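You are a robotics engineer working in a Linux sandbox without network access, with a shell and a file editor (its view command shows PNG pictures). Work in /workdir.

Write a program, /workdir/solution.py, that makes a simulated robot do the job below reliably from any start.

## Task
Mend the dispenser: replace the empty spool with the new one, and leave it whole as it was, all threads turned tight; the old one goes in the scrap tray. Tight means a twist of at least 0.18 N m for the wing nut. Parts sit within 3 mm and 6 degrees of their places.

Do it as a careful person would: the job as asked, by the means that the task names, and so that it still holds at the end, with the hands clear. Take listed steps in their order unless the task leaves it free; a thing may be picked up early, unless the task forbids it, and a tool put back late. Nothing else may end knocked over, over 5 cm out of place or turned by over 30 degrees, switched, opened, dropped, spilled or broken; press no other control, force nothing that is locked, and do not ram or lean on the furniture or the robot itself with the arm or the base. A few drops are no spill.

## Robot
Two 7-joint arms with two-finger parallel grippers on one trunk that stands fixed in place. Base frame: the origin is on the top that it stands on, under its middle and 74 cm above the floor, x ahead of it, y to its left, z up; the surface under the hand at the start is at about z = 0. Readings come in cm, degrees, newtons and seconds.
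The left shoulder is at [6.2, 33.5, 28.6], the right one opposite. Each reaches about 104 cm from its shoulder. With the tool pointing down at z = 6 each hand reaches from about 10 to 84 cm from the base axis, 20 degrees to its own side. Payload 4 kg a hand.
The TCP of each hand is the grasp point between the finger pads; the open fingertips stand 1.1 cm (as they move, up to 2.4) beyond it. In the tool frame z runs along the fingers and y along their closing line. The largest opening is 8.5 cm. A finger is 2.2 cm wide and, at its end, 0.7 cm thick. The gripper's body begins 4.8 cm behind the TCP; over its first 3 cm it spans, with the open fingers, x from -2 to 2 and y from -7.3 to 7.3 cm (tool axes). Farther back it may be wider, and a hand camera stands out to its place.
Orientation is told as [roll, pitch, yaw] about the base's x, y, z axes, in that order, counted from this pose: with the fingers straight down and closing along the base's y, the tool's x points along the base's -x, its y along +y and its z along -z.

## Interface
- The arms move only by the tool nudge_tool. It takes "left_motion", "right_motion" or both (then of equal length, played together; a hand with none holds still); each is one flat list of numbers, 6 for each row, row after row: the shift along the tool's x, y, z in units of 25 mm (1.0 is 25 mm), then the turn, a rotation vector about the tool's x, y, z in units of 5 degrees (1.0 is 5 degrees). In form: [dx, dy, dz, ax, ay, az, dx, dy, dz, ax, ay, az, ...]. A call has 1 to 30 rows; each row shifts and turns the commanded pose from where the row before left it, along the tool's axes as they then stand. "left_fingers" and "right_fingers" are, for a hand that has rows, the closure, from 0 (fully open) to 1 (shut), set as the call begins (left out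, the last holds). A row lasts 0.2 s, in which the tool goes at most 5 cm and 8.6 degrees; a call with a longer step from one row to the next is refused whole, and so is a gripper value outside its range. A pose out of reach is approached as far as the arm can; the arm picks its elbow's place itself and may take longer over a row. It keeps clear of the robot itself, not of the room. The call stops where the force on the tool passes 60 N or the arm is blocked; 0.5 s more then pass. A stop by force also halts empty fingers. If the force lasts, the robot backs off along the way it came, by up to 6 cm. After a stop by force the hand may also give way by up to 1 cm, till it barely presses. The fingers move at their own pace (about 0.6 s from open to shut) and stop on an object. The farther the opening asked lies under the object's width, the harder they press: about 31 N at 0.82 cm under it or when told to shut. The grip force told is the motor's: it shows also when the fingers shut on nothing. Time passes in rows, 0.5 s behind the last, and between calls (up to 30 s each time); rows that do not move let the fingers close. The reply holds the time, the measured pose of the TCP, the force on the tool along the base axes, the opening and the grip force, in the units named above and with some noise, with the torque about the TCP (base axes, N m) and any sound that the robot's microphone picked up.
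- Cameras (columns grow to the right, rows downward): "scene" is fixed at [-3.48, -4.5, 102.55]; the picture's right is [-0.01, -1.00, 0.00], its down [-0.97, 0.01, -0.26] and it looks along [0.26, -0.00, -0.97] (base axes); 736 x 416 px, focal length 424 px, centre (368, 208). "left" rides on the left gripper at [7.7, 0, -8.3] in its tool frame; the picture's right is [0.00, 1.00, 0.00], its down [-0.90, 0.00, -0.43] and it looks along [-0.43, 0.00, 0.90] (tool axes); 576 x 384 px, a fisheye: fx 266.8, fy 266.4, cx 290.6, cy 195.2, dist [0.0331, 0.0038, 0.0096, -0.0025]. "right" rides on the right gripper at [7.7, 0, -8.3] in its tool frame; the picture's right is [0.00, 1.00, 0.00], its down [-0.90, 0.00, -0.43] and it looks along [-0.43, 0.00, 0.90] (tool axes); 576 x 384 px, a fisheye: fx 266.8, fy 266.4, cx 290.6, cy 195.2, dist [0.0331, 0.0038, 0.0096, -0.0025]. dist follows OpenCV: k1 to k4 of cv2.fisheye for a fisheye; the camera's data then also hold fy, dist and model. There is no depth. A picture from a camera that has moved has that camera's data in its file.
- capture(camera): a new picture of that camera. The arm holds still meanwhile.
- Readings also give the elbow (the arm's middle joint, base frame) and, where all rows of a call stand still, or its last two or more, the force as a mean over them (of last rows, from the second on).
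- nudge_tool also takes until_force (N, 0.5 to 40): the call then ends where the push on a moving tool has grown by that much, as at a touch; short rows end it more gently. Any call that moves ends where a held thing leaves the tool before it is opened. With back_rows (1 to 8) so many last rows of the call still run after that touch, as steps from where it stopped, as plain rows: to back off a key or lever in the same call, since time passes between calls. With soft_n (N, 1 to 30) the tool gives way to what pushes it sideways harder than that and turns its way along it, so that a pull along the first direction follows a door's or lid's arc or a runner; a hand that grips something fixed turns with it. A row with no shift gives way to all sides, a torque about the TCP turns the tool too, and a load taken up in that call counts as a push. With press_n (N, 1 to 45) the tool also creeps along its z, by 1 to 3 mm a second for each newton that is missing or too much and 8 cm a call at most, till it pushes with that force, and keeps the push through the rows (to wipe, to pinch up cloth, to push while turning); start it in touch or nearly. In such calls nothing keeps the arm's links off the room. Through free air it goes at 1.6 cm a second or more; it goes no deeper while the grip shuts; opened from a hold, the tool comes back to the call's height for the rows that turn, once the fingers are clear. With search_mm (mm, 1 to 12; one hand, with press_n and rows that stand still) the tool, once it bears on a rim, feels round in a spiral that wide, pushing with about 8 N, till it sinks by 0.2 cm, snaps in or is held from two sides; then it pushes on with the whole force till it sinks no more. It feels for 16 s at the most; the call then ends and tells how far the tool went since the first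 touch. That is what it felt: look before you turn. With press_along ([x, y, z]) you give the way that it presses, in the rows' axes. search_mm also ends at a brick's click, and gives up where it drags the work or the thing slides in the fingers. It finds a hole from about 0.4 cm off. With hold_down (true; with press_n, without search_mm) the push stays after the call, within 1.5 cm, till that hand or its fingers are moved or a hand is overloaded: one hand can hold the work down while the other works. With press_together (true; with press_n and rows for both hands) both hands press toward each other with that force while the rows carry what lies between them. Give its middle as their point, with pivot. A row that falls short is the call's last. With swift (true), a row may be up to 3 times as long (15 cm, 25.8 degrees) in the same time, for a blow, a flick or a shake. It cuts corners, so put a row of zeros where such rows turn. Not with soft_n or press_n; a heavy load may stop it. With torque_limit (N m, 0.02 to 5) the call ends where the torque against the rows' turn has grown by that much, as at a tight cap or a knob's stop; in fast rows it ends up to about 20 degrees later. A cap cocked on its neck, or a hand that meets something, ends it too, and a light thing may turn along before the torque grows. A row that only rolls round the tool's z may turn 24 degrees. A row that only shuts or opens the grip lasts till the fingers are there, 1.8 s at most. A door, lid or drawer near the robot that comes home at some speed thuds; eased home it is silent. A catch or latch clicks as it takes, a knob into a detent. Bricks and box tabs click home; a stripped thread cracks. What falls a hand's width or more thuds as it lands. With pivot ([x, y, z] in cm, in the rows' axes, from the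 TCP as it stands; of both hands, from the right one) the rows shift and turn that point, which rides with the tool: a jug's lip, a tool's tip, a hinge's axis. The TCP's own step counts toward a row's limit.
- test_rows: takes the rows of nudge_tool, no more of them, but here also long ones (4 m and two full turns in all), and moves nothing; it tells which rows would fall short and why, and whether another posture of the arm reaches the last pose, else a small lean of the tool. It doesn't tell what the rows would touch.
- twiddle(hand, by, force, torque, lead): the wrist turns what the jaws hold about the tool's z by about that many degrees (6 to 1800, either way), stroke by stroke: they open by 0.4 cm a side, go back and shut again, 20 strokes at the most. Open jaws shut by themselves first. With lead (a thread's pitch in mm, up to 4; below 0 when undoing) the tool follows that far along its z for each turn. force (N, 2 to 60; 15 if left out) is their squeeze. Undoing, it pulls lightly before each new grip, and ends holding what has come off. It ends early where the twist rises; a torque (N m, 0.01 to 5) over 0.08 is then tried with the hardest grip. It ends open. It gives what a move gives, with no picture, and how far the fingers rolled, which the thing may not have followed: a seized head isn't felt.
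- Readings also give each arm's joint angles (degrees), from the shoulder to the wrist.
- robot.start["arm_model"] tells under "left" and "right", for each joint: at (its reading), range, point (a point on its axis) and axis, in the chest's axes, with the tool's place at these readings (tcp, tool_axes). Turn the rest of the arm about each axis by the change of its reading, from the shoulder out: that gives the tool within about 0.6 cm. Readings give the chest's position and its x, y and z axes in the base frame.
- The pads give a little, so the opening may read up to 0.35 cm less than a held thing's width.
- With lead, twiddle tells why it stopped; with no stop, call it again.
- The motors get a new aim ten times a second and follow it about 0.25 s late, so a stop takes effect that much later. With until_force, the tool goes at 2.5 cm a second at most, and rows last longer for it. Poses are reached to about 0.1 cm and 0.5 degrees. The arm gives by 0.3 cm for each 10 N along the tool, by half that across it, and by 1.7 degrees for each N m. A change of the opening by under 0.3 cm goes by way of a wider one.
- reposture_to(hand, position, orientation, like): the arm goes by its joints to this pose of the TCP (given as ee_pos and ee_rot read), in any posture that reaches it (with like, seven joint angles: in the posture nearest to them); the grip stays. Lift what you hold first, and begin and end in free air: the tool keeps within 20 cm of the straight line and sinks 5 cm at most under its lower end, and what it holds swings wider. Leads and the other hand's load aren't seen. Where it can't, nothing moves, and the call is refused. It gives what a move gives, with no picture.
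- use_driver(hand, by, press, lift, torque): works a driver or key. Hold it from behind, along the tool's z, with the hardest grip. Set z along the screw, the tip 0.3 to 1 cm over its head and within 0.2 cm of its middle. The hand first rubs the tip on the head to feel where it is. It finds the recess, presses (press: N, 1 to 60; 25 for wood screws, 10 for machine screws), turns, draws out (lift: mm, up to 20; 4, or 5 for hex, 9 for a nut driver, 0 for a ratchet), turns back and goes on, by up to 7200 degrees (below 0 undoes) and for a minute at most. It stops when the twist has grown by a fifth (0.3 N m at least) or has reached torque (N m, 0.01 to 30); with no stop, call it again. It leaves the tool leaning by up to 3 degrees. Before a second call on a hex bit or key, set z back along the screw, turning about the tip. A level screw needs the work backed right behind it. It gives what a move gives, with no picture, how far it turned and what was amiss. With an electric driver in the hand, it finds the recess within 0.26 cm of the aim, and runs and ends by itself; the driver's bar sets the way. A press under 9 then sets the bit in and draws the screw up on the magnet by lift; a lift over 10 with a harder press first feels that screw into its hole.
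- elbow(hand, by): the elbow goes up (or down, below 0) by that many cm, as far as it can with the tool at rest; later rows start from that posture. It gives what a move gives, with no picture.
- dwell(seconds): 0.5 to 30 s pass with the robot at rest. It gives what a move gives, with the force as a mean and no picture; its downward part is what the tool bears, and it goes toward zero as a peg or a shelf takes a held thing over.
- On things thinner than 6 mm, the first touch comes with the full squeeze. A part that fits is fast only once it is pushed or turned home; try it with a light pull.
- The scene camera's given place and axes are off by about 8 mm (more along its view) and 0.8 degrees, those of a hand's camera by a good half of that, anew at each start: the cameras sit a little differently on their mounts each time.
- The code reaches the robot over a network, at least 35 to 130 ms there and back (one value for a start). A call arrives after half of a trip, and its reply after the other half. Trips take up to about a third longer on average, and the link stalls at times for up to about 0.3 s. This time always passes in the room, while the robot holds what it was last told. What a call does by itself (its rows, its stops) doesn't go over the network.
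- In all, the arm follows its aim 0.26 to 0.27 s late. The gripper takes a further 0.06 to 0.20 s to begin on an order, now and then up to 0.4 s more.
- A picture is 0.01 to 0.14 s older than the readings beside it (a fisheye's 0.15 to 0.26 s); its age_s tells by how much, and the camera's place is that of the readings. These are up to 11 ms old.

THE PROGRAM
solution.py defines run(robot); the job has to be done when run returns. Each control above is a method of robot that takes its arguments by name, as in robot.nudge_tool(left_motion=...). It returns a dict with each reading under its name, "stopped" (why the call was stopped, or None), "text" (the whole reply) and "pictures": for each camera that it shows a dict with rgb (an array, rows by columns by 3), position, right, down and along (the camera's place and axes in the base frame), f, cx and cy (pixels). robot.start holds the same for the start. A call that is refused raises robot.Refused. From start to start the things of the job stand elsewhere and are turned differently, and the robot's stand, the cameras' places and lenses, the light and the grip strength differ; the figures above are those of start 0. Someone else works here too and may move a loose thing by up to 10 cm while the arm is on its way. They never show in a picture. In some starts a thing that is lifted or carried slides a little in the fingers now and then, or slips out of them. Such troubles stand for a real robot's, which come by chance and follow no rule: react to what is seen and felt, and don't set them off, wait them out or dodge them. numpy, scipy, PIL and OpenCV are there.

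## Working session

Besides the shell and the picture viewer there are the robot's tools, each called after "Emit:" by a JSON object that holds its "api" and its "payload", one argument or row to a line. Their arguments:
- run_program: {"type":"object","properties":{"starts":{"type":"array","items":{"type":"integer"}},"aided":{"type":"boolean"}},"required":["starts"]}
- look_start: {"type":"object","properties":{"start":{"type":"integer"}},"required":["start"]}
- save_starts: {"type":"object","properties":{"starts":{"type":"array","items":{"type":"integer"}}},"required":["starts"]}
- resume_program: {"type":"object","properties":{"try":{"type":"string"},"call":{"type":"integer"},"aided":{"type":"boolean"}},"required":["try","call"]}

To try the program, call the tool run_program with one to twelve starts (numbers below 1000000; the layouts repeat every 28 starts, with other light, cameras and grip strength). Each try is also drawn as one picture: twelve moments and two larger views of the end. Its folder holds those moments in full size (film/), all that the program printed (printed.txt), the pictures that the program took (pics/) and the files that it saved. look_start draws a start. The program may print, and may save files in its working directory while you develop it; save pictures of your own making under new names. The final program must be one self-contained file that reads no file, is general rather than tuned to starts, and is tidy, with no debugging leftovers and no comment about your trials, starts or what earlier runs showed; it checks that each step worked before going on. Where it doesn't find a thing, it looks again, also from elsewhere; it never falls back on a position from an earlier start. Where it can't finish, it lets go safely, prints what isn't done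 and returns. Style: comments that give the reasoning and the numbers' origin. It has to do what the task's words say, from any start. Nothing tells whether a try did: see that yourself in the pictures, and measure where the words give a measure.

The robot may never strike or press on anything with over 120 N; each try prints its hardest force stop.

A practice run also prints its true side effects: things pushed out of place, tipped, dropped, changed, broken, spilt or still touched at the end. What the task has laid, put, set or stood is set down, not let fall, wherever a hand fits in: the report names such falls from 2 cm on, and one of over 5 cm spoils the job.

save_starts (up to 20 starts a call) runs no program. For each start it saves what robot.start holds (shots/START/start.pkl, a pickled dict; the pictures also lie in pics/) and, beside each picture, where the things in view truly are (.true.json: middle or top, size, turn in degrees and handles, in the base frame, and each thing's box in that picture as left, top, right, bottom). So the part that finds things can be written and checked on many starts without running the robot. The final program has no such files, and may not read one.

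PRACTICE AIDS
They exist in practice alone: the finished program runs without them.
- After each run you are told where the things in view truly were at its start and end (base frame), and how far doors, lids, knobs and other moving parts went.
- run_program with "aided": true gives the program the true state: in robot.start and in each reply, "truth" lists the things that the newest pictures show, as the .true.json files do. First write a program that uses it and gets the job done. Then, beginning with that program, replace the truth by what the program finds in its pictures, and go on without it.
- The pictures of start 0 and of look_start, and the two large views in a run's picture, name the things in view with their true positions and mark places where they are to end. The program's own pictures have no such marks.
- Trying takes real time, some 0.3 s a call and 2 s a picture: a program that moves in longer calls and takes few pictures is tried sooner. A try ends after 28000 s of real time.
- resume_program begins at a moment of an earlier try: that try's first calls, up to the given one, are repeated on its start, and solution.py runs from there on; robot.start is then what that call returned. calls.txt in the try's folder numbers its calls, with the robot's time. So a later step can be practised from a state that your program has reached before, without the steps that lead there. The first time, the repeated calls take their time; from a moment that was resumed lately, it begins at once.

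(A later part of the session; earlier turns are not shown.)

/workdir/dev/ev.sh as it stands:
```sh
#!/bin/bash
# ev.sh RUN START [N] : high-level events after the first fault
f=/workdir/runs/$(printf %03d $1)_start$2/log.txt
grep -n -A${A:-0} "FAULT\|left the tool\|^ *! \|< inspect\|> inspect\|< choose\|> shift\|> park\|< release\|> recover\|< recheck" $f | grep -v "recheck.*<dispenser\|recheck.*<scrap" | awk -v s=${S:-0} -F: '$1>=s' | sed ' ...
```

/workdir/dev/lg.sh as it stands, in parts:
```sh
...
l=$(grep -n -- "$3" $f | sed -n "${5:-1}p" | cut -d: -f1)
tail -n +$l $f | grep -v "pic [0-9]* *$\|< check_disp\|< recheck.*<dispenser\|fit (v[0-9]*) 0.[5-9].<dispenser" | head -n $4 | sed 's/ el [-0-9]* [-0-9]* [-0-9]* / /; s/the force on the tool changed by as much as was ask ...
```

```bash
cd /workdir; for s in 24 4; do echo "=== $s"; S=$(grep -n "shift new" runs/025_start$s/log.txt | head -1 | cut -d: -f1) dev/ev.sh 25 $s 42; done; grep -n -B12 -A3 "! pick Trouble('the wing nut slipped" runs/025_start4/log.txt | cut -c1-170
```

```text
=== 24
333: > shift new spool method
335: < choose (P[31.9 -75.2 6.0 y-238 t0], True) [1.6s]
339: < recheck = <new spool 31.94 -75.14 2.90 h4 l0 err 0.04 -0.04 tz 2.9 ty 28.0 tt 0> [0.1s]
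348: < choose (P[17.2 -55.8 8.1 y-224 t0], None) [0.1s]
349:   549 r n16  p 21.95 -62.96 14.25 r 0.2 0.1 131.0 F 0.1 0.0 -0.7 Tz 0.03 gap 0.0 q7 -26 el -1 -54 65 S(21.1 -73.0 2.7 y-73 t9
350:   FAULT new spool
353: ! over_spindle Trouble('INJECTED drop')
354: ! thread Trouble('INJECTED drop')
355: > recover new spool
365: > inspect <new spool 21.14 -72.94 2.81 h108 l90 err 0.04 0.06 tz 2.7 ty -73.0 tt 90>
378: < inspect = <new spool 21.12 -73.09 2.76 h107 l89 err 0.02 -0.09 tz 2.7 ty -73.0 tt 90> [4.5s]
380: < choose (P[21.4 -73.0 3.7 y-163 t16], False) [1.3s]
384: < recheck = <new spool 21.15 -73.03 2.76 h106 l89 err 0.05 -0.03 tz 2.7 ty -73.0 tt 90> [0.3s]
389: > park
391: < choose (P[21.8 -70.4 4.0 y-206 t-58], None) [1.9s]
397: > inspect <new spool 22.61 -70.81 3.56 h63 l17 err -0.09 -0.01 tz 2.9 ty -117.0 tt 180>
410: < inspect = <new spool 22.77 -70.87 2.90 h5 l0 err 0.07 -0.07 tz 2.9 ty -117.0 tt 180> [4.7s]
411: < release = <new spool 22.77 -70.87 2.90 h5 l0 err 0.07 -0.07 tz 2.9 ty -117.0 tt 180> [4.7s]
414: ! choose Trouble('no pose of the hand reaches the place')
415: ! pick Trouble('no pose of the hand reaches the place')
416: > recover new spool
426: > inspect <new spool 22.67 -71.00 2.90 h0 l0 err -0.03 -0.20 tz 2.9 ty -117.0 tt 180>
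439: < inspect = <new spool 22.76 -70.90 2.90 h3 l0 err 0.06 -0.10 tz 2.9 ty -117.0 tt 180> [4.7s]
441: ! choose Trouble('no pose of the hand reaches the place')
442: ! pick Trouble('no pose of the hand reaches the place')
443: > recover new spool
453: > inspect <new spool 22.68 -70.90 2.90 h0 l0 err -0.02 -0.10 tz 2.9 ty -117.0 tt 180>
466: < inspect = <new spool 22.77 -70.90 2.90 h-1 l0 err 0.07 -0.10 tz 2.9 ty -117.0 tt 180> [4.9s]
468: ! choose Trouble('no pose of the hand reaches the place')
469: ! pick Trouble('no pose of the hand reaches the place')
470: > recover new spool
480: > inspect <new spool 22.74 -70.86 2.90 h0 l0 err 0.04 -0.06 tz 2.9 ty -117.0 tt 180>
493: < inspect = <new spool 22.76 -70.90 2.90 h4 l0 err 0.06 -0.10 tz 2.9 ty -117.0 tt 180> [3.6s]
495: ! choose Trouble('no pose of the hand reaches the place')
496: ! pick Trouble('no pose of the hand reaches the place')
497: > recover new spool
507: > inspect <new spool 22.70 -70.93 2.90 h0 l0 err 0.00 -0.13 tz 2.9 ty -117.0 tt 180>
520: < inspect = <new spool 22.77 -70.90 2.90 h3 l0 err 0.07 -0.10 tz 2.9 ty -117.0 tt 180> [4.5s]
522: ! choose Trouble('no pose of the hand reaches the place')
523: ! pick Trouble('no pose of the hand reaches the place')
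524: > recover new spool
534: > inspect <new spool 22.66 -70.88 2.90 h0 l0 err -0.04 -0.08 tz 2.9 ty -117.0 tt 180>
=== 4
265: > shift new spool method
267: < choose (P[29.6 -13.2 6.0 y-140 t0], True) [1.5s]
271: < recheck = <new spool 29.64 -13.18 2.90 h5 l0 err -0.06 0.02 tz 2.9 ty 98.0 tt 0> [0.1s]
277: ! pick Trouble("stopped in row 4 (right hand): the force on the tool changed by as much as was asked; the commanded pose now 
278: > recover new spool
288: > inspect <new spool 28.05 -10.96 2.90 h0 l0 err 0.05 -0.06 tz 2.9 ty 103.0 tt 0>
301: < inspect = <new spool 27.93 -10.94 2.90 h-6 l0 err -0.07 -0.04 tz 2.9 ty 103.0 tt 0> [4.5s]
303: < choose (P[27.9 -10.9 6.0 y-135 t0], True) [1.4s]
307: < recheck = <new spool 27.94 -10.96 2.90 h-6 l0 err -0.06 -0.06 tz 2.9 ty 103.0 tt 0> [0.1s]
316: < choose (P[24.8 2.6 8.0 y-78 t0], None) [0.2s]
318:   FAULT new spool
321: ! over_spindle Trouble('INJECTED drop')
322: ! thread Trouble('INJECTED drop')
323: > recover new spool
333: > inspect <new spool 30.63 -8.15 2.81 h36 l90 err -0.07 0.05 tz 2.7 ty -150.0 tt 90>
346: < inspect = <new spool 30.67 -8.22 2.74 h31 l89 err -0.03 -0.02 tz 2.7 ty -150.0 tt 90> [3.8s]
348: < choose (P[30.7 -8.3 3.7 y-239 t8], False) [1.0s]
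352: < recheck = <new spool 30.68 -8.29 2.74 h30 l89 err -0.02 -0.09 tz 2.7 ty -150.0 tt 90> [0.2s]
357: > park
359: < choose (P[25.3 -14.0 4.3 y-53 t-58], None) [2.0s]
366: > inspect <new spool 24.82 -13.23 4.63 h-142 l23 err -2.38 3.07 tz 2.9 ty -17.0 tt 0>
377: < inspect = <new spool 27.10 -16.29 2.90 h4 l0 err -0.10 0.01 tz 2.9 ty -17.0 tt 0> [2.9s]
378: < release = <new spool 27.10 -16.29 2.90 h4 l0 err -0.10 0.01 tz 2.9 ty -17.0 tt 0> [2.9s]
381: < choose (P[27.1 -16.3 6.0 y-142 t0], True) [1.9s]
385: < recheck = <new spool 27.14 -16.30 2.90 h4 l0 err -0.06 -0.00 tz 2.9 ty -17.0 tt 0> [0.1s]
393: ! choose Trouble('no pose of the hand reaches the place')
394: ! over_spindle Trouble('no pose of the hand reaches the place')
395: ! thread Trouble('no pose of the hand reaches the place')
396: > recover new spool
398: > park
400: < choose (P[24.6 -13.4 6.1 y-133 t0], None) [1.4s]
406: > inspect <new spool 24.77 -13.25 2.90 h12 l0 err -0.03 -0.05 tz 2.9 ty -9.0 tt 0>
419: < inspect = <new spool 24.74 -13.23 2.90 h6 l0 err -0.06 -0.03 tz 2.9 ty -9.0 tt 0> [4.1s]
420: < release = <new spool 24.74 -13.23 2.90 h6 l0 err -0.06 -0.03 tz 2.9 ty -9.0 tt 0> [4.1s]
423: < choose (P[24.7 -13.2 6.0 y-133 t0], True) [1.7s]
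427: < recheck = <new spool 24.71 -13.25 2.90 h6 l0 err -0.09 -0.05 tz 2.9 ty -9.0 tt 0> [0.1s]
434: ! choose Trouble('no pose of the hand reaches the place')
435: ! over_spindle Trouble('no pose of the hand reaches the place')
436: ! thread Trouble('no pose of the hand reaches the place')
437: > recover new spool
439: > park
441: < choose (P[24.7 -13.2 6.1 y-133 t0], None) [2.1s]
132-   222 r n2  p 24.80 2.77 12.38 r -0.1 -0.1 162.0 F -0.2 0.5 -0.3 Tz -0.02 gap 5.66 q7 -80 el 15 -17 66 
133-   222 r n2  p 24.78 2.75 12.52 r -0.1 -0.1 162.1 F -0.3 -1.0 -0.8 Tz 0.02 gap 5.66 q7 -80 el 15 -17 66 
134-   224 r n3 {'right': 1.0} p 24.79 2.77 12.53 r -0.1 -0.1 162.1 F 0.3 1.4 0.3 Tz 0.0 gap 1.71 q7 -80 el 15 -17 66 
135-   229 r n22 {'torqu': 0.25} p 24.74 2.76 12.54 r 0.1 0.0 -18.1 F 1.5 1.3 2.8 Tz 0.0 gap 1.71 q7 67 el 27 -22 63 N(24.7 2.8 10.9 y161 t0)
136-    231 r n4  p 24.72 2.74 12.61 r 0.3 0.0 -18.2 F 3.0 1.9 -0.7 Tz -0.01 gap 1.71 q7 67 el 27 -22 63 N(24.7 2.7 10.9 y161 t0)
137-    232 r n4  p 24.57 2.81 12.84 r 0.8 0.1 -18.0 F -0.5 1.7 1.5 Tz -0.02 gap 1.71 q7 67 el 27 -22 63 D(24.8 2.7 8.5 y-127 t0) N(24.6 2.8 11.2 y162 t2)
138-    233 r n4  p 24.65 2.68 12.94 r 0.1 0.1 -18.1 F -0.4 0.2 -0.2 Tz -0.04 gap 1.71 q7 68 el 27 -22 63 D(24.7 2.7 8.5 y-127 t0) N(24.7 2.7 11.3 y162 t2)
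139-    235 r n4  p 24.63 2.69 13.04 r 0.1 0.1 -18.1 F -0.4 0.1 -0.1 Tz -0.03 gap 1.71 q7 68 el 27 -22 63 N(24.7 2.7 11.4 y162 t2)
140-    236 r n4  p 24.64 2.70 13.24 r 0.1 0.1 -18.1 F 0.2 0.0 -0.7 Tz -0.01 gap 1.71 q7 68 el 27 -22 63 N(24.7 2.7 11.6 y162 t2)
141-    238 r n4  p 24.71 2.76 13.39 r 0.1 0.1 -18.1 F 0.3 0.0 -0.4 Tz 0.0 gap 1.71 q7 68 el 27 -22 64 N(24.7 2.7 11.7 y162 t2)
142-   < engaged = False [0.0s]
143-  239 r n4 {'until': 8} p 24.67 2.67 15.40 r 0.1 0.1 -18.1 F 0.6 -0.4 -0.2 Tz -0.04 gap 0.03 q7 70 el 27 -23 64 N(24.8 2.8 10.9 y166 t0) dH[-0.05 0.16 2.92]
144: ! pick Trouble('the wing nut slipped out')
145- > recover wing nut
146-  240 r n3 {'right': 0.7} p 24.67 2.68 15.40 r 0.1 0.1 -18.1 F 0.7 0.9 -0.5 Tz -0.02 gap 2.5 q7 70 el 27 -23 64 
147-  243 r n10 {'until': 8} p 24.77 2.78 20.28 r 0.1 0.0 -18.1 F 0.2 0.1 -0.7 Tz 0.04 gap 2.5 q7 74 el 25 -25 65 
```

```bash
cd /workdir; sed -n '389,396p;398,400p;411,414p' runs/025_start24/log.txt | cut -c1-200; echo; sed -n '266,279p;357,365p;380,393p' runs/025_start4/log.txt | cut -c1-200;  grep -n "test_rows" runs/025_start4/calls.txt | tail -3 | cut -c1-600
```

```text
 > park
  > set_down [22.7 -70.9 0.0]
   < choose generator = (P[21.8 -70.4 4.0 y-206 t-58], None) [1.9s]
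   600 r n15  p 21.84 -70.40 6.99 r -0.3 58.0 153.1 F -0.4 -0.5 0.2 Tz 0.0 gap 5.21 q7 -32 el -32 -51 28 S(22.8 -70.9 6.4 y-117 t164) dH[0.05 0.02 0.15]
   602 r n16 {'until': 4} p 21.78 -70.39 4.11 r -0.2 58.0 153.1 F -0.7 1.4 0.7 Tz 0.01 gap 5.21 q7 -29 el -32 -51 24 S(22.7 -70.8 3.5 y-117 t164) dH[-0.01 -0.05 0.09] stopped in row 8 : the force on t
    604 r n3 {'right': 0.15} p 21.78 -70.38 4.11 r -0.2 58.0 153.1 F 0.2 0.6 -0.3 Tz 0.0 gap 7.29 q7 -29 el -32 -51 25 S(22.7 -70.8 2.9 y-117 t180) dH[-0.52 -0.04 0.41]
    607 r n13 {'until': 8} p 21.74 -70.39 10.23 r -0.2 57.9 153.1 F 0.0 0.3 0.2 Tz -0.02 gap 7.29 q7 -32 el -32 -51 32 
    608 r n2  p 21.74 -70.40 10.22 r -0.2 58.0 153.1 F 0.0 -1.5 0.3 Tz 0.0 gap 7.29 q7 -32 el -32 -51 32 
     612 r n13 {'right': 0.0} p 22.67 -70.78 15.54 r 0.0 0.0 -171.1 F -0.5 0.2 0.7 Tz 0.0 gap 8.49 q7 -100 el 15 -49 67 
     pic 44 
     615 r n13 {'right': 0.0} p 22.70 -70.74 15.53 r 0.0 -0.1 113.9 F 0.1 0.2 -0.3 Tz -0.02 gap 8.49 q7 -151 el 25 -44 64 
   < release <new spool 22.61 -70.81 3.56 h63 l17 err -0.09 -0.01 tz 2.9 ty -117.0 tt 180> = <new spool 22.77 -70.87 2.90 h5 l0 err 0.07 -0.07 tz 2.9 ty -117.0 tt 180> [4.7s]
  < set_down = <new spool 22.77 -70.87 2.90 h5 l0 err 0.07 -0.07 tz 2.9 ty -117.0 tt 180> [6.7s]
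 > pick new spool
  ! choose Trouble('no pose of the hand reaches the place')

 > pick new spool
  < choose generator = (P[29.6 -13.2 6.0 y-140 t0], True) [1.5s]
  408 r n18 {'right': 0.16} p 29.57 -13.23 8.88 r -0.4 -0.2 -140.1 F 0.5 -0.6 0.4 Tz -0.01 gap 7.21 q7 -17 el 22 -27 67 
  pic 26 
   fit (v26) 0.85<new spool 29.64 -13.18 2.90 h5 l0 err -0.06 0.02 tz 2.9 ty 98.0 tt 0> share 0.13 
  < recheck v26 <new spool 29.64 -13.18 2.90 h5 l0 err -0.06 0.02 tz 2.9 ty 98.0 tt 0> = <new spool 29.64 -13.18 2.90 h5 l0 err -0.06 0.02 tz 2.9 ty 98.0 tt 0> [0.1s]
  409 r n1  p 29.64 -13.34 8.85 r -0.4 -0.2 -140.1 F -0.2 -0.1 0.3 Tz 0.0 gap 7.21 q7 -17 el 22 -27 67 
  410 r n2  p 29.66 -13.18 8.77 r -0.4 -0.2 -140.1 F 0.1 -0.3 -0.9 Tz 0.02 gap 7.21 q7 -17 el 22 -27 67 
  413 r n12 {'until': 6} p 29.67 -13.16 5.83 r -0.4 -0.2 -140.1 F 0.8 0.4 -1.2 Tz -0.01 gap 7.21 q7 -20 el 24 -25 66 
  414 r n3 {'right': 1.0} p 29.69 -13.18 5.95 r -0.4 0.0 -140.1 F 0.8 0.5 -0.3 Tz 0.02 gap 5.57 q7 -20 el 24 -25 65 S(29.7 -13.2 2.9 y99 t0)
  416 r n4 {'until': 8} p 29.85 -13.16 8.20 r -0.1 0.3 -140.2 F 1.6 0.1 2.6 Tz -0.04 gap 0.01 q7 -19 el 23 -26 67 S(28.7 -11.6 2.9 y103 t0) dH[0.12 -1.93 2.25] stopped in row 4 : the force on the tool
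 ! pick Trouble("stopped in row 4 (right hand): the force on the tool changed by as much as was asked; the commanded pose now lies on the row's line, as far a
 > recover new spool
  418 r n3 {'right': 0.7} p 29.80 -13.15 8.18 r -0.3 0.3 -140.2 F 1.4 -0.2 7.4 Tz 0.01 gap 2.5 q7 -19 el 23 -27 67 S(28.0 -10.9 2.9 y103 t0)
 > park
  > set_down [24.7 -13.3 0.0]
   < choose generator = (P[25.3 -14.0 4.3 y-53 t-58], None) [2.0s]
   514 r n30  p 25.93 -13.53 13.45 r 0.0 50.8 -73.4 F 0.0 -0.5 -0.1 Tz 0.02 gap 4.97 q7 46 el 29 -67 39 S(25.8 -13.2 12.0 y-55 t39) dH[-0.85 -0.03 0.04]
   516 r n8  p 25.26 -14.03 7.46 r 0.1 57.8 -53.5 F 0.5 -0.3 -0.2 Tz -0.02 gap 4.97 q7 71 el 33 -66 26 S(24.9 -13.6 6.1 y-37 t32) dH[-0.81 -0.04 0.05]
   518 r n16 {'until': 4} p 25.38 -14.00 5.28 r 0.2 57.8 -53.5 F 0.1 0.5 2.0 Tz -0.01 gap 4.97 q7 72 el 32 -65 24 S(25.1 -13.6 3.9 y-37 t32) dH[-0.86 0.01 -0.00] stopped in row 6 : the force on the to
    519 r n3 {'right': 0.15} p 25.38 -14.00 5.28 r 0.2 57.8 -53.5 F -0.5 -0.1 0.1 Tz 0.01 gap 7.2 q7 72 el 32 -65 24 S(27.2 -16.3 2.9 y-17 t0) dH[-3.53 0.10 -2.36]
    523 r n13 {'until': 8} p 25.33 -14.02 11.60 r 0.2 57.7 -53.5 F -0.3 -0.7 0.6 Tz 0.01 gap 7.2 q7 68 el 33 -65 28 
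    524 r n2  p 25.33 -14.01 11.59 r 0.2 57.8 -53.5 F -0.6 0.3 -0.7 Tz 0.0 gap 7.2 q7 68 el 33 -65 28 
 > pick new spool
  < choose generator = (P[27.1 -16.3 6.0 y-142 t0], True) [1.9s]
  541 r n12 {'right': 0.16} p 27.24 -16.28 8.94 r -0.2 -0.2 -141.6 F 0.7 0.0 -0.8 Tz 0.02 gap 7.09 q7 -56 el 29 -37 63 
  pic 42 
   fit (v42) 0.80<new spool 27.14 -16.30 2.90 h4 l0 err -0.06 -0.00 tz 2.9 ty -17.0 tt 0> share 0.14 
  < recheck v42 <new spool 27.10 -16.29 2.90 h4 l0 err -0.10 0.01 tz 2.9 ty -17.0 tt 0> = <new spool 27.14 -16.30 2.90 h4 l0 err -0.06 -0.00 tz 2.9 ty -17.0 tt 0> [0.1s]
  542 r n1  p 27.25 -16.27 8.96 r -0.2 -0.1 -141.6 F -0.1 0.5 -0.4 Tz 0.0 gap 7.09 q7 -56 el 29 -37 63 
  543 r n2  p 27.14 -16.34 8.98 r -0.2 -0.1 -141.6 F 0.9 -0.8 -0.3 Tz -0.02 gap 7.09 q7 -56 el 29 -37 64 
  546 r n12 {'until': 6} p 27.04 -16.39 6.05 r -0.3 -0.2 -141.7 F -0.3 0.4 0.1 Tz 0.02 gap 7.09 q7 -63 el 31 -35 62 
  547 r n3 {'right': 1.0} p 27.05 -16.40 6.07 r -0.2 -0.1 -141.7 F 1.2 -1.2 3.3 Tz 0.03 gap 5.56 q7 -63 el 31 -35 62 
  549 r n4 {'until': 8} p 27.08 -16.39 8.04 r -0.1 -0.2 -141.7 F -0.5 -0.4 -0.8 Tz -0.02 gap 5.56 q7 -58 el 30 -37 63 S(27.2 -16.3 4.9 y-17 t0) dH[0.02 0.01 -0.03]
 > thread
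  > over_spindle
   ! choose Trouble('no pose of the hand reaches the place')
379:379 703.5 s test_rows
380:380 703.5 s test_rows
381:381 703.6 s test_rows
```

```bash
cd /workdir; S=130 dev/ev.sh 25 27 36; grep -n -B6 "! pick Trouble('the fingers met" runs/025_start27/log.txt | grep -v "fit\|recheck\|pic " | cut -c1-190 | head -24;  grep -n -B4 "! pick OutOf" runs/025_start27/log.txt | grep -v "fit\|recheck\|pic " | cut -c1-290 | head -5
```

```text
130: > park
132: < choose (P[19.4 -58.6 2.6 y-242 t0], None) [1.6s]
134:   FAULT nut
137: ! set_down Trouble('INJECTED drop')
138: ! park Trouble('INJECTED drop')
139: > recover nut
149: > inspect <nut 26.15 -54.31 1.10 h0 l0 err -0.05 -0.01 tz 1.1 ty 3.0 tt 0>
164: < inspect = <nut 26.15 -54.30 1.10 h3 l0 err -0.05 -0.00 tz 1.1 ty 3.0 tt 0> [30.4s]
166: < choose (P[26.1 -54.3 2.7 y-162 t0], True) [1.4s]
170: < recheck = <nut 26.13 -54.31 1.10 h3 l0 err -0.07 -0.01 tz 1.1 ty 3.0 tt 0> [0.2s]
173: ! pick Trouble('the fingers met something on the way down to the nut')
174: > recover nut
184: > inspect <nut 26.14 -54.23 1.10 h0 l0 err -0.06 0.07 tz 1.1 ty 3.0 tt 0>
199: < inspect = <nut 26.15 -54.32 1.10 h3 l0 err -0.05 -0.02 tz 1.1 ty 3.0 tt 0> [30.3s]
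201: < choose (P[26.2 -54.3 2.7 y-162 t0], True) [1.0s]
205: < recheck = <nut 26.12 -54.31 1.10 h3 l0 err -0.08 -0.01 tz 1.1 ty 3.0 tt 0> [0.2s]
209: ! pick Trouble('the fingers met something on the way down to the nut')
210: > recover nut
220: > inspect <nut 31.35 -49.77 10.01 h165 l90 err 5.15 4.53 tz 1.1 ty 3.0 tt 0>
235: > inspect <nut 29.56 -27.67 1.31 h105 l90 err 3.36 26.63 tz 1.1 ty 3.0 tt 0>
250: > inspect <nut 33.72 -64.63 6.71 h-15 l90 err 7.52 -10.33 tz 1.1 ty 3.0 tt 0>
270: > inspect <nut 30.92 -43.83 2.46 h45 l90 err 4.72 10.47 tz 1.1 ty 3.0 tt 0>
285: > inspect <nut 35.72 -48.63 2.46 h-135 l90 err 9.52 5.67 tz 1.1 ty 3.0 tt 0>
300: > inspect <nut 32.52 -69.83 0.73 h135 l122 err 6.32 -15.53 tz 1.1 ty 3.0 tt 0>
320: > inspect <nut 34.52 -49.23 8.81 h-165 l90 err 8.32 5.07 tz 1.1 ty 3.0 tt 0>
335: > inspect <nut 27.49 -46.40 2.46 h120 l90 err 1.29 7.90 tz 1.1 ty 3.0 tt 0>
350: > inspect <nut 32.50 -46.54 10.01 h-0 l90 err 6.30 7.76 tz 1.1 ty 3.0 tt 0>
370: > inspect <nut 26.58 -53.04 2.65 h15 l0 err 0.38 1.26 tz 1.1 ty 3.0 tt 0>
385: < inspect = <nut 26.13 -54.31 1.10 h3 l0 err -0.07 -0.01 tz 1.1 ty 3.0 tt 0> [44.6s]
387: < choose (P[26.1 -54.3 2.7 y-162 t0], True) [1.2s]
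391: < recheck = <nut 26.12 -54.33 1.10 h4 l0 err -0.08 -0.03 tz 1.1 ty 3.0 tt 0> [0.2s]
394: ! pick Trouble('the fingers met something on the way down to the nut')
395: > recover nut
405: > inspect <nut 29.31 -48.30 10.01 h45 l90 err 3.11 6.00 tz 1.1 ty 3.0 tt 0>
420: > inspect <nut 33.51 -64.50 6.71 h-15 l90 err 7.31 -10.20 tz 1.1 ty 3.0 tt 0>
435: > inspect <nut 29.87 -27.74 1.31 h105 l90 err 3.67 26.56 tz 1.1 ty 3.0 tt 0>
167-  314 r n6 {'right': 0.51} p 26.18 -54.25 6.00 r -0.2 0.3 -162.3 F 0.5 0.4 0.8 Tz 0.03 gap 4.18 q7 10 el 8 -57 63 
171-  315 r n1  p 26.11 -54.34 6.00 r -0.2 0.4 -162.3 F 0.6 0.6 -0.7 Tz -0.02 gap 4.18 q7 10 el 8 -57 63 
172-  317 r n13 {'until': 6} p 26.14 -54.23 3.53 r -0.2 0.4 -162.3 F 0.0 -0.5 1.8 Tz 0.0 gap 4.23 q7 4 el 11 -58 62  stopped in row 10 : the force on the tool changed by as much as was asked
173: ! pick Trouble('the fingers met something on the way down to the wing nut')
--
206-  402 r n1  p 26.09 -54.42 6.01 r 0.1 -0.2 -162.6 F 0.6 0.4 -0.7 Tz -0.01 gap 4.23 q7 -0 el 6 -61 60 
207-  402 r n2  p 26.16 -54.33 6.00 r 0.1 -0.2 -162.6 F -0.2 -1.1 -0.3 Tz -0.05 gap 4.23 q7 -0 el 6 -61 60 
208-  405 r n13 {'until': 6} p 26.12 -54.23 3.54 r 0.0 -0.1 -162.6 F -0.4 -0.4 1.5 Tz 0.01 gap 4.23 q7 -6 el 8 -63 58  stopped in row 11 : the force on the tool changed by as much as was ask
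209: ! pick Trouble('the fingers met something on the way down to the wing nut')
--
388-  921 r n6 {'right': 0.51} p 26.11 -54.35 5.80 r 0.0 -0.1 -162.5 F -0.2 0.6 0.4 Tz 0.0 gap 4.18 q7 -8 el 3 -66 55 
392-  922 r n1  p 26.12 -54.37 5.81 r 0.0 -0.1 -162.5 F 0.0 0.2 0.0 Tz 0.02 gap 4.18 q7 -8 el 3 -66 55 
393-  924 r n13 {'until': 6} p 26.11 -54.30 3.55 r -0.1 -0.1 -162.5 F -0.3 0.6 1.5 Tz 0.0 gap 4.18 q7 -12 el 4 -66 54  stopped in row 9 : the force on the tool changed by as much as was aske
394: ! pick Trouble('the fingers met something on the way down to the wing nut')
```

```bash
cd /workdir; S=$(grep -n "FAULT wing" runs/025_start0/log.txt | tail -1 | cut -d: -f1); sed -n "$((S-4)),$((S+2))p" runs/025_start0/log.txt | cut -c1-200;  S=$S dev/ev.sh 25 0 32; grep -n "D(" runs/025_start0/log.txt | tail -4 | cut -c1-250
```

```text
  593 r n4 {'until': 8} p 31.91 -21.20 4.70 r 0.0 -0.1 115.4 F 0.2 -0.1 -0.2 Tz -0.03 gap 1.73 q7 -69 el 23 -23 66 N(31.9 -21.2 3.1 y-65 t0) dH[-0.07 0.01 0.05]
 > screw_on
  > over_spindle -37.54 0
   598 r n21  p 28.33 -9.15 13.47 r -0.1 -0.2 -78.8 F -1.3 -0.3 0.5 Tz -0.01 gap 1.73 q7 35 el 20 -28 68 N(28.3 -9.1 11.9 y101 t0) dH[-0.01 -0.02 0.02]
   FAULT wing nut
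   600 r n2 {'right': 0.44} p 28.33 -9.15 13.48 r -0.1 -0.1 -78.9 F -0.6 -0.8 0.2 Tz 0.02 gap 4.7 q7 35 el 20 -28 68 S(26.5 -6.2 5.0 y-48 t0) N(28.6 -10.4 2.5 y-85 t92) dH[-1.32 0.04 9.43]
   601 r n3 {'right': 1.0} p 28.33 -9.15 13.48 r -0.1 -0.1 -78.9 F 0.5 -0.2 0.1 Tz 0.04 gap 0.0 q7 35 el 20 -28 68  dH[-1.32 0.04 9.43]
386:   FAULT nut
389: ! over_spindle Trouble('INJECTED drop')
390: ! screw_on Trouble('INJECTED drop')
391: > recover nut
401: > inspect <nut 26.04 -4.67 10.01 h0 l90 err -2.56 5.73 tz 2.5 ty -85.0 tt 92>
416: > inspect <nut 28.76 -10.43 2.46 h90 l90 err 0.16 -0.03 tz 2.5 ty -85.0 tt 92>
431: < inspect = <nut 28.64 -10.38 2.48 h92 l97 err 0.04 0.02 tz 2.5 ty -85.0 tt 92> [43.3s]
433: < choose (P[28.2 -10.7 4.3 y-72 t-16], False) [1.0s]
437: < recheck = None [0.2s]
444: > inspect <nut 25.45 -4.89 10.01 h30 l90 err -3.15 5.51 tz 2.5 ty -85.0 tt 92>
459: > inspect <nut 28.64 -10.38 2.46 h90 l90 err 0.04 0.02 tz 2.5 ty -85.0 tt 92>
474: < inspect = <nut 28.67 -10.43 2.51 h94 l93 err 0.07 -0.03 tz 2.5 ty -85.0 tt 92> [52.1s]
476: < choose (P[28.2 -10.8 4.3 y-71 t-16], False) [1.5s]
480: < recheck = None [0.2s]
487: > inspect <nut 25.61 -4.87 10.01 h15 l90 err -2.99 5.53 tz 2.5 ty -85.0 tt 92>
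502: > inspect <nut 28.67 -10.22 2.46 h90 l90 err 0.07 0.18 tz 2.5 ty -85.0 tt 92>
517: < inspect = <nut 28.29 -10.49 2.27 h86 l119 err -0.31 -0.09 tz 2.5 ty -85.0 tt 92> [48.2s]
519: < choose (P[28.1 -11.0 3.8 y-235 t24], False) [1.5s]
523: < recheck = <nut 28.35 -9.90 2.27 h89 l119 err -0.25 0.50 tz 2.5 ty -85.0 tt 92> [0.3s]
529: > park
531: < choose (P[32.1 -23.2 2.4 y-86 t-58], None) [2.2s]
538: > inspect <nut 32.00 -21.25 1.45 h-142 l71 err 1.20 -1.95 tz 0.9 ty 128.0 tt 90>
553: < inspect = <nut 30.66 -19.45 0.90 h-52 l85 err -0.14 -0.15 tz 0.9 ty 128.0 tt 90> [13.2s]
554: < release = <nut 30.66 -19.45 0.90 h-52 l85 err -0.14 -0.15 tz 0.9 ty 128.0 tt 90> [13.2s]
557: < choose (P[30.3 -19.7 2.2 y-142 t0], False) [1.5s]
561: < recheck = <nut 30.64 -19.46 0.90 h-52 l85 err -0.16 -0.16 tz 0.9 ty 128.0 tt 90> [0.3s]
567: > park
569: < choose (P[32.3 -21.8 2.7 y-236 t45], None) [2.5s]
575: > inspect <nut 31.97 -21.22 1.52 h-141 l41 err 0.67 -0.92 tz 0.7 ty 34.0 tt 123>
590: < inspect = <nut 31.20 -20.15 0.59 h-146 l118 err -0.10 0.15 tz 0.7 ty 34.0 tt 123> [15.1s]
591: < release = <nut 31.20 -20.15 0.59 h-146 l118 err -0.10 0.15 tz 0.7 ty 34.0 tt 123> [15.1s]
594: < choose (P[30.9 -19.7 2.2 y-56 t8], False) [1.4s]
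362:  572 r n3 {'press': [-0.0034906514152237313, 0.0034906301489807763, 0.9999878153526974], 'searc': 5} p 26.49 -6.26 10.56 r -0.1 0.7 -129.6 F 3.8 4.2 9.5 Tz -0.05 gap 3.66 q7 -11 el 18 -23 67 S(26.5 -6.3 5.0 y-48 t0) D(26.5 -6.3 8.5 y-59 t0) dH[-
527:  965 r n3 {'right': 1.0} p 28.18 -10.60 4.28 r 0.1 -23.9 124.3 F -1.6 -5.9 21.2 Tz -0.01 gap 1.28 q7 -84 el 34 -37 60 S(26.5 -6.3 5.0 y-63 t1) D(26.5 -6.3 8.5 y-73 t1) N(29.0 -10.8 2.6 y-22 t77)
528:  967 r n4 {'until': 8} p 28.26 -10.39 5.56 r -0.1 -23.9 124.2 F 1.4 -2.2 -1.9 Tz -0.03 gap 1.28 q7 -84 el 33 -37 61 F(26.5 -6.2 4.9 y-65 t0) S(26.5 -6.2 5.0 y-66 t0) D(26.5 -6.2 8.5 y-76 t0) N(29.1 -10.6 3.8 y-22 t77) dH[0.93 -0.57 -0.68]
532:   978 r n30  p 31.94 -22.19 18.72 r -0.1 51.2 -98.6 F 0.0 0.0 -0.6 Tz 0.02 gap 1.28 q7 106 el 11 -63 58 S(26.5 -6.2 5.0 y-71 t0) D(25.2 -5.4 9.5 y-95 t43) N(31.6 -20.3 18.9 y144 t117) dH[0.91 -0.62 -0.72]
```

```bash
cd /workdir; sed -n '557,1000p' runs/025_start0/log.txt | grep "N(\|< choose\|< inspect" | sed 's/ el [-0-9]* [-0-9]* [-0-9]* / /; s/F [-0-9. ]* Tz [-0-9.]* //; s/stopped in.*//; s/generator = //; s/^ *//; s/q7 [-0-9]*//' | cut -c1-150 | head -64
```

```text
< choose (P[30.3 -19.7 2.2 y-142 t0], False) [1.5s]
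1024 r n3 {'right': 1.0} p 30.32 -19.78 2.21 r 0.0 -0.1 -142.0 gap 4.39  N(30.9 -19.3 0.9 y128 t91)
1026 r n4 {'until': 8} p 30.25 -19.79 4.20 r 0.0 -0.1 -141.9 gap 4.39  N(30.8 -19.3 2.8 y128 t91) dH[0.28 -0.05 0.09]
< choose (P[32.3 -21.8 2.7 y-236 t45], None) [2.5s]
1032 r n17  p 32.34 -21.69 5.67 r -0.1 -44.8 124.5 gap 4.39  N(32.1 -21.3 4.2 y34 t46) dH[0.26 -0.02 0.06]
1035 r n16 {'until': 4} p 32.31 -21.72 2.77 r -0.1 -44.8 124.5 gap 4.39  N(32.1 -21.4 1.3 y34 t51) dH[0.31 -0.01 0.00] 
1036 r n3 {'right': 0.29} p 32.30 -21.72 2.78 r -0.1 -44.8 124.5 gap 6.05  N(31.3 -20.3 0.7 y34 t123) dH[-0.22 0.02 1.39]
< inspect = <wing nut 31.20 -20.15 0.59 h-146 l118 err -0.10 0.15 tz 0.7 ty 34.0 tt 123> [15.1s]
< choose (P[30.9 -19.7 2.2 y-56 t8], False) [1.4s]
1074 r n3 {'right': 1.0} p 30.96 -19.72 2.34 r 0.0 -7.8 -55.8 gap 4.4  N(31.3 -20.3 0.8 y34 t122)
1075 r n4 {'until': 8} p 31.00 -19.83 4.31 r 0.0 -7.8 -55.9 gap 4.4  N(31.4 -20.4 2.7 y34 t122) dH[-0.13 0.01 -0.13]
< choose (P[32.1 -22.7 2.6 y-86 t-58], None) [2.4s]
1082 r n13  p 32.15 -22.67 5.65 r -0.1 58.3 -85.8 gap 4.4  N(32.1 -21.5 4.4 y3 t56) dH[-0.10 0.04 -0.16]
1084 r n16 {'until': 4} p 32.15 -22.67 2.47 r -0.1 58.3 -85.8 gap 4.4  N(32.1 -21.5 1.3 y3 t64) dH[-0.04 0.04 -0.20] 
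1085 r n3 {'right': 0.29} p 32.14 -22.69 2.58 r -0.1 58.2 -85.7 gap 6.02  N(32.0 -20.4 0.7 y4 t123) dH[-0.04 0.04 1.12]
< inspect = <wing nut 31.93 -20.32 0.61 h-176 l123 err -0.07 0.08 tz 0.7 ty 4.0 tt 123> [15.9s]
< choose (P[31.9 -19.8 2.2 y-88 t8], False) [1.5s]
1128 r n3 {'right': 1.0} p 31.89 -19.85 2.32 r 0.0 -8.1 -87.7 gap 4.39  N(31.9 -20.4 0.7 y4 t123)
1129 r n4 {'until': 8} p 31.87 -19.84 4.35 r 0.0 -8.1 -87.7 gap 4.39  N(31.9 -20.4 2.7 y4 t123) dH[-0.08 0.01 -0.05]
< choose (P[32.1 -22.7 2.5 y-86 t-58], None) [2.6s]
1136 r n12  p 32.11 -22.55 5.64 r -0.2 58.0 -86.0 gap 4.39  N(32.0 -21.3 4.4 y5 t57) dH[-0.14 -0.02 -0.04]
1138 r n16 {'until': 4} p 32.12 -22.73 2.45 r -0.1 58.0 -86.0 gap 4.39  N(32.0 -21.5 1.3 y5 t68) dH[-0.07 -0.03 -0.10] 
1139 r n3 {'right': 0.29} p 32.16 -22.69 2.50 r -0.2 58.0 -86.0 gap 6.05  N(32.0 -20.4 0.7 y5 t123) dH[-0.06 0.01 1.14]
< inspect = <wing nut 32.00 -20.26 0.63 h-175 l123 err -0.00 0.14 tz 0.7 ty 5.0 tt 123> [12.5s]
< choose (P[32.0 -19.7 2.2 y-87 t8], False) [0.9s]
1178 r n3 {'right': 1.0} p 32.03 -19.77 2.35 r 0.0 -8.0 -86.7 gap 4.39  N(32.1 -20.4 0.8 y5 t122)
1180 r n4 {'until': 8} p 32.00 -19.77 4.28 r 0.0 -8.1 -86.6 gap 4.39  N(32.0 -20.4 2.7 y5 t122) dH[-0.09 -0.04 -0.13]
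< choose (P[32.1 -22.6 2.6 y-86 t-58], None) [1.9s]
1186 r n12  p 32.13 -22.57 5.59 r 0.1 58.2 -85.8 gap 4.39  N(32.0 -21.4 4.4 y6 t55) dH[-0.08 -0.05 -0.15]
1188 r n16 {'until': 4} p 32.13 -22.61 2.48 r 0.2 57.7 -85.8 gap 4.39  N(32.1 -21.5 1.3 y6 t62) dH[-0.09 0.05 -0.21] 
1189 r n3 {'right': 0.29} p 32.02 -22.63 2.47 r 0.2 57.7 -85.8 gap 6.02  N(31.9 -20.3 0.7 y6 t123) dH[0.06 0.04 1.14]
< inspect = <wing nut 31.91 -20.21 0.61 h-174 l122 err 0.01 0.09 tz 0.7 ty 6.0 tt 123> [14.4s]
< choose (P[31.9 -19.7 2.2 y-84 t8], False) [0.9s]
1230 r n3 {'right': 1.0} p 31.90 -19.79 2.33 r 0.0 -7.6 -84.1 gap 4.39  N(32.0 -20.3 0.8 y5 t122)
1232 r n4 {'until': 8} p 31.91 -19.75 4.24 r 0.0 -7.7 -84.1 gap 4.39  N(31.9 -20.3 2.7 y5 t122) dH[-0.13 -0.07 -0.16]
< choose (P[32.1 -22.7 2.5 y-86 t-58], None) [1.4s]
1237 r n12  p 32.11 -22.70 5.39 r 0.2 58.5 -85.4 gap 4.39  N(32.0 -21.5 4.3 y3 t56) dH[-0.10 -0.02 -0.16]
1239 r n16 {'until': 4} p 32.09 -22.71 2.34 r 0.1 58.0 -85.5 gap 4.39  N(32.0 -21.5 1.3 y3 t62) dH[-0.04 0.00 -0.18] 
1241 r n3 {'right': 0.29} p 32.09 -22.71 2.35 r 0.1 58.0 -85.5 gap 6.05  N(31.9 -20.4 0.7 y3 t123) dH[0.03 -0.01 1.08]
< inspect = <wing nut 31.90 -20.27 0.60 h-177 l122 err 0.00 0.13 tz 0.7 ty 3.0 tt 123> [13.1s]
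< choose (P[31.9 -19.7 2.2 y-88 t8], False) [0.8s]
1281 r n3 {'right': 1.0} p 31.88 -19.72 2.34 r 0.0 -8.0 -88.5 gap 4.42  N(31.9 -20.4 0.8 y3 t123)
1283 r n4 {'until': 8} p 31.89 -19.78 4.28 r 0.1 -8.0 -88.5 gap 4.42  N(31.9 -20.4 2.7 y3 t123) dH[0.00 -0.01 -0.16]
< choose (P[32.1 -22.6 2.7 y-86 t-58], None) [2.2s]
1288 r n12  p 32.11 -22.65 5.62 r 0.0 58.4 -85.6 gap 4.42  N(32.0 -21.4 4.4 y6 t57) dH[0.02 -0.01 -0.11]
1291 r n16 {'until': 4} p 32.05 -22.56 2.52 r 0.0 58.4 -85.6 gap 4.42  N(32.0 -21.4 1.3 y6 t63) dH[-0.03 0.04 -0.19] 
1292 r n3 {'right': 0.29} p 32.15 -22.56 2.52 r 0.0 58.4 -85.6 gap 6.04  N(32.0 -20.2 0.7 y6 t123) dH[0.09 0.03 1.15]
< inspect = <wing nut 31.91 -20.15 0.61 h-175 l122 err -0.09 0.05 tz 0.7 ty 6.0 tt 123> [13.0s]
< choose (P[31.9 -19.6 2.2 y-86 t8], False) [1.0s]
1331 r n3 {'right': 1.0} p 32.01 -19.62 2.36 r 0.1 -8.1 -86.0 gap 4.41  N(32.1 -20.3 0.8 y4 t121)
1332 r n4 {'until': 8} p 31.99 -19.72 4.25 r 0.0 -8.2 -85.9 gap 4.41  N(32.1 -20.4 2.7 y4 t121) dH[-0.12 0.06 -0.18]
< choose (P[32.1 -22.7 2.6 y-86 t-58], None) [1.8s]
1338 r n12  p 32.13 -22.61 5.58 r 0.0 57.9 -85.7 gap 4.41  N(32.0 -21.5 4.3 y6 t55) dH[-0.16 -0.05 -0.19]
1340 r n16 {'until': 4} p 32.14 -22.57 2.52 r 0.0 57.9 -85.7 gap 4.41  N(32.0 -21.4 1.3 y6 t59) dH[-0.07 -0.05 -0.17] 
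1341 r n3 {'right': 0.29} p 32.14 -22.57 2.53 r 0.0 57.9 -85.7 gap 6.04  N(31.9 -20.2 0.7 y6 t123) dH[0.05 -0.06 1.18]
< inspect = <wing nut 31.89 -20.13 0.65 h-174 l123 err -0.01 0.07 tz 0.7 ty 6.0 tt 123> [13.1s]
< choose (P[31.9 -19.6 2.2 y-85 t8], False) [0.9s]
1380 r n3 {'right': 1.0} p 31.85 -19.74 2.32 r 0.0 -8.1 -85.7 gap 4.41  N(31.9 -20.2 0.8 y6 t122)
1382 r n4 {'until': 8} p 31.91 -19.71 4.34 r 0.0 -8.1 -85.7 gap 4.41  N(31.9 -20.2 2.7 y6 t122) dH[-0.07 -0.05 -0.02]
< choose (P[32.1 -22.7 2.4 y-86 t-58], None) [1.6s]
1387 r n12  p 32.06 -22.67 5.42 r 0.4 58.1 -85.7 gap 4.41  N(32.0 -21.4 4.3 y5 t56) dH[-0.10 0.02 -0.04]
1389 r n16 {'until': 4} p 32.08 -22.72 2.36 r 0.4 58.0 -85.7 gap 4.41  N(32.0 -21.5 1.3 y5 t62) dH[-0.07 0.00 -0.11] 
1390 r n3 {'right': 0.29} p 32.08 -22.73 2.36 r -0.5 58.0 -86.5 gap 6.06  N(31.9 -20.3 0.7 y5 t123) dH[0.07 -0.01 1.23]
< inspect = <wing nut 31.86 -20.17 0.61 h-175 l121 err -0.04 0.13 tz 0.7 ty 5.0 tt 123> [9.6s]
```

```bash
cd /workdir; for r in 022_start3 023_start7 023_start9; do echo "== $r"; awk '/> recover wing/{f=1} f' runs/$r/log.txt | grep "< choose\|< inspect =\|right': 1.0.*N(\|right': 0.[0-9]*}.*N(" | sed 's/ el [-0-9]* [-0-9]* [-0-9]* / /; s/ Tz [-0-9.]* / /; s/stopped in.*//; s/generator = //; s/^ *//; s/q7 [-0-9]*//; s/wing nut/nut/' | cut -c1-140 | grep -v "t0\], None" | head -22; done
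```

```text
== 022_start3
< inspect = <nut 22.79 -13.26 10.55 h-60 l0 err -0.11 -0.06 tz 10.9 ty 126.0 tt 0> [1.2s]
< choose (P[22.8 -13.3 12.1 y-60 t0], (4.20, False, True)) [0.9s]
273 r n3 {'right': 1.0} p 22.95 -13.25 12.13 r 0.5 -0.1 -59.6 F 4.4 1.4 -0.3 gap 1.77  F(22.9 -13.1 4.9 y-53 t0) N(22.9 -13.1 10.9 y126 t0)
318 r n3 {'right': 1.0} p 22.97 -13.14 12.42 r 0.1 0.0 119.7 F 2.3 0.6 0.2 gap 1.81  F(23.0 -13.1 4.9 y86 t0) N(23.0 -13.1 10.9 y-93 t0)
330 r n3 {'right': 1.0} p 22.96 -13.20 12.39 r 0.0 0.1 119.5 F 0.5 0.6 0.0 gap 1.81  F(23.0 -13.2 4.9 y-95 t0) D(22.9 -13.2 8.5 y-114 t0) N(
< inspect = <nut 31.68 -21.35 0.87 h175 l89 err 0.08 0.15 tz 0.9 ty 176.0 tt 90> [11.7s]
< choose (P[31.8 -20.5 2.6 y-95 t20], (6.01, True, False)) [0.4s]
< choose (P[32.6 -26.7 2.5 y-114 t-58], None) [0.3s]
443 r n3 {'right': 0.29} p 32.53 -26.61 2.70 r -0.3 57.7 -114.5 F -0.2 0.1 -0.9 gap 6.05  N(33.0 -25.5 1.1 y158 t0) dH[-0.19 -0.11 0.11]
< inspect = <nut 33.03 -25.52 1.10 h156 l0 err 0.03 -0.02 tz 1.1 ty 158.0 tt 0> [11.1s]
< choose (P[33.0 -25.5 2.7 y-204 t0], (4.20, False, True)) [0.8s]
505 r n3 {'right': 1.0} p 33.13 -25.50 2.62 r 0.0 0.1 156.3 F 0.2 -0.1 0.6 gap 1.71  N(33.0 -25.5 1.1 y157 t0)
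< choose (P[33.3 -25.4 2.6 y-164 t-0], None) [0.3s]
< choose (P[22.9 -13.1 10.5 y-130 t0], (5.27, False, True)) [0.9s]
< choose (P[17.5 2.0 2.7 y-118 t-0], None) [0.4s]
< choose (P[22.9 -13.1 8.1 y-130 t0], (7.20, False, True)) [0.8s]
< choose (P[40.0 -13.8 6.0 y-150 t0], (7.22, False, True)) [0.5s]
< choose (P[22.9 -13.2 8.1 y-130 t-0], None) [0.2s]
< choose (P[17.6 1.9 2.6 y-118 t0], (5.27, False, True)) [1.1s]
< choose (P[22.9 -13.2 10.5 y-130 t-1], None) [0.2s]
< choose (P[33.4 -25.4 2.7 y-163 t0], (4.20, False, True)) [0.7s]
== 023_start7
== 023_start9
< inspect = <nut 14.96 -6.47 2.60 h-106 l88 err -0.14 0.03 tz 2.5 ty -104.0 tt 93> [10.3s]
< choose (P[14.5 -6.4 3.7 y-195 t0], (5.60, True, False)) [0.5s]
570 r n3 {'right': 1.0} p 14.58 -6.20 4.04 r -0.2 0.0 165.2 F -0.4 -0.8 6.1 gap 1.79  N(14.6 -6.2 3.1 y-134 t80)
580 r n3 {'right': 0.6} p 36.59 -6.13 2.99 r -0.1 0.1 -138.7 F 0.0 -0.1 -0.2 gap 3.45  N(40.9 -3.6 0.7 y-57 t123) dH[4.46 0.95 0.85]
< inspect = <nut 41.05 -3.49 0.66 h123 l121 err 0.15 0.11 tz 0.7 ty -57.0 tt 123> [9.2s]
< choose (P[41.4 -3.3 2.2 y-145 t0], (6.01, True, False)) [0.5s]
609 r n3 {'right': 1.0} p 41.49 -3.50 2.25 r 0.2 -0.1 -144.8 F 0.3 0.0 2.9 gap 4.34  N(41.0 -3.8 0.8 y-58 t121)
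616 r n3 {'right': 0.3} p 37.09 -5.84 2.24 r 0.2 0.0 -139.0 F 0.3 0.0 -0.4 gap 5.92  N(36.8 -6.3 0.7 y-52 t123) dH[-0.25 0.15 -0.05]
< inspect = <nut 36.92 -6.14 0.58 h126 l118 err 0.12 0.16 tz 0.7 ty -52.0 tt 123> [10.1s]
< choose (P[37.2 -5.9 2.2 y-144 t0], (6.00, True, False)) [0.4s]
650 r n3 {'right': 1.0} p 37.19 -6.02 2.24 r 0.0 -0.2 -143.6 F -0.3 0.5 0.3 gap 4.41  N(36.7 -6.3 0.8 y-52 t122)
658 r n3 {'right': 0.29} p 37.13 -5.69 2.22 r 0.0 -0.1 -139.0 F 0.2 -0.5 -0.2 gap 6.02  N(36.8 -6.0 0.7 y-48 t123) dH[-0.10 0.02 -0.14]
< inspect = <nut 37.01 -5.97 0.64 h134 l118 err 0.21 0.03 tz 0.7 ty -48.0 tt 123> [8.9s]
< choose (P[37.7 -5.0 2.4 y-121 t45], (5.95, True, False)) [0.5s]
687 r n3 {'right': 1.0} p 37.68 -5.02 2.49 r 0.0 -45.0 -121.1 F 0.5 -0.3 2.2 gap 1.76  N(37.1 -6.8 0.8 y-110 t116)
< choose (P[37.6 -8.0 2.1 y-69 t-58], None) [0.4s]
738 r n3 {'right': 0.6} p 37.57 -7.99 3.39 r 0.0 58.1 -68.6 F 0.7 -1.3 0.3 gap 3.35  N(38.4 -9.1 0.7 y51 t123) dH[-3.47 0.37 -1.84]
```

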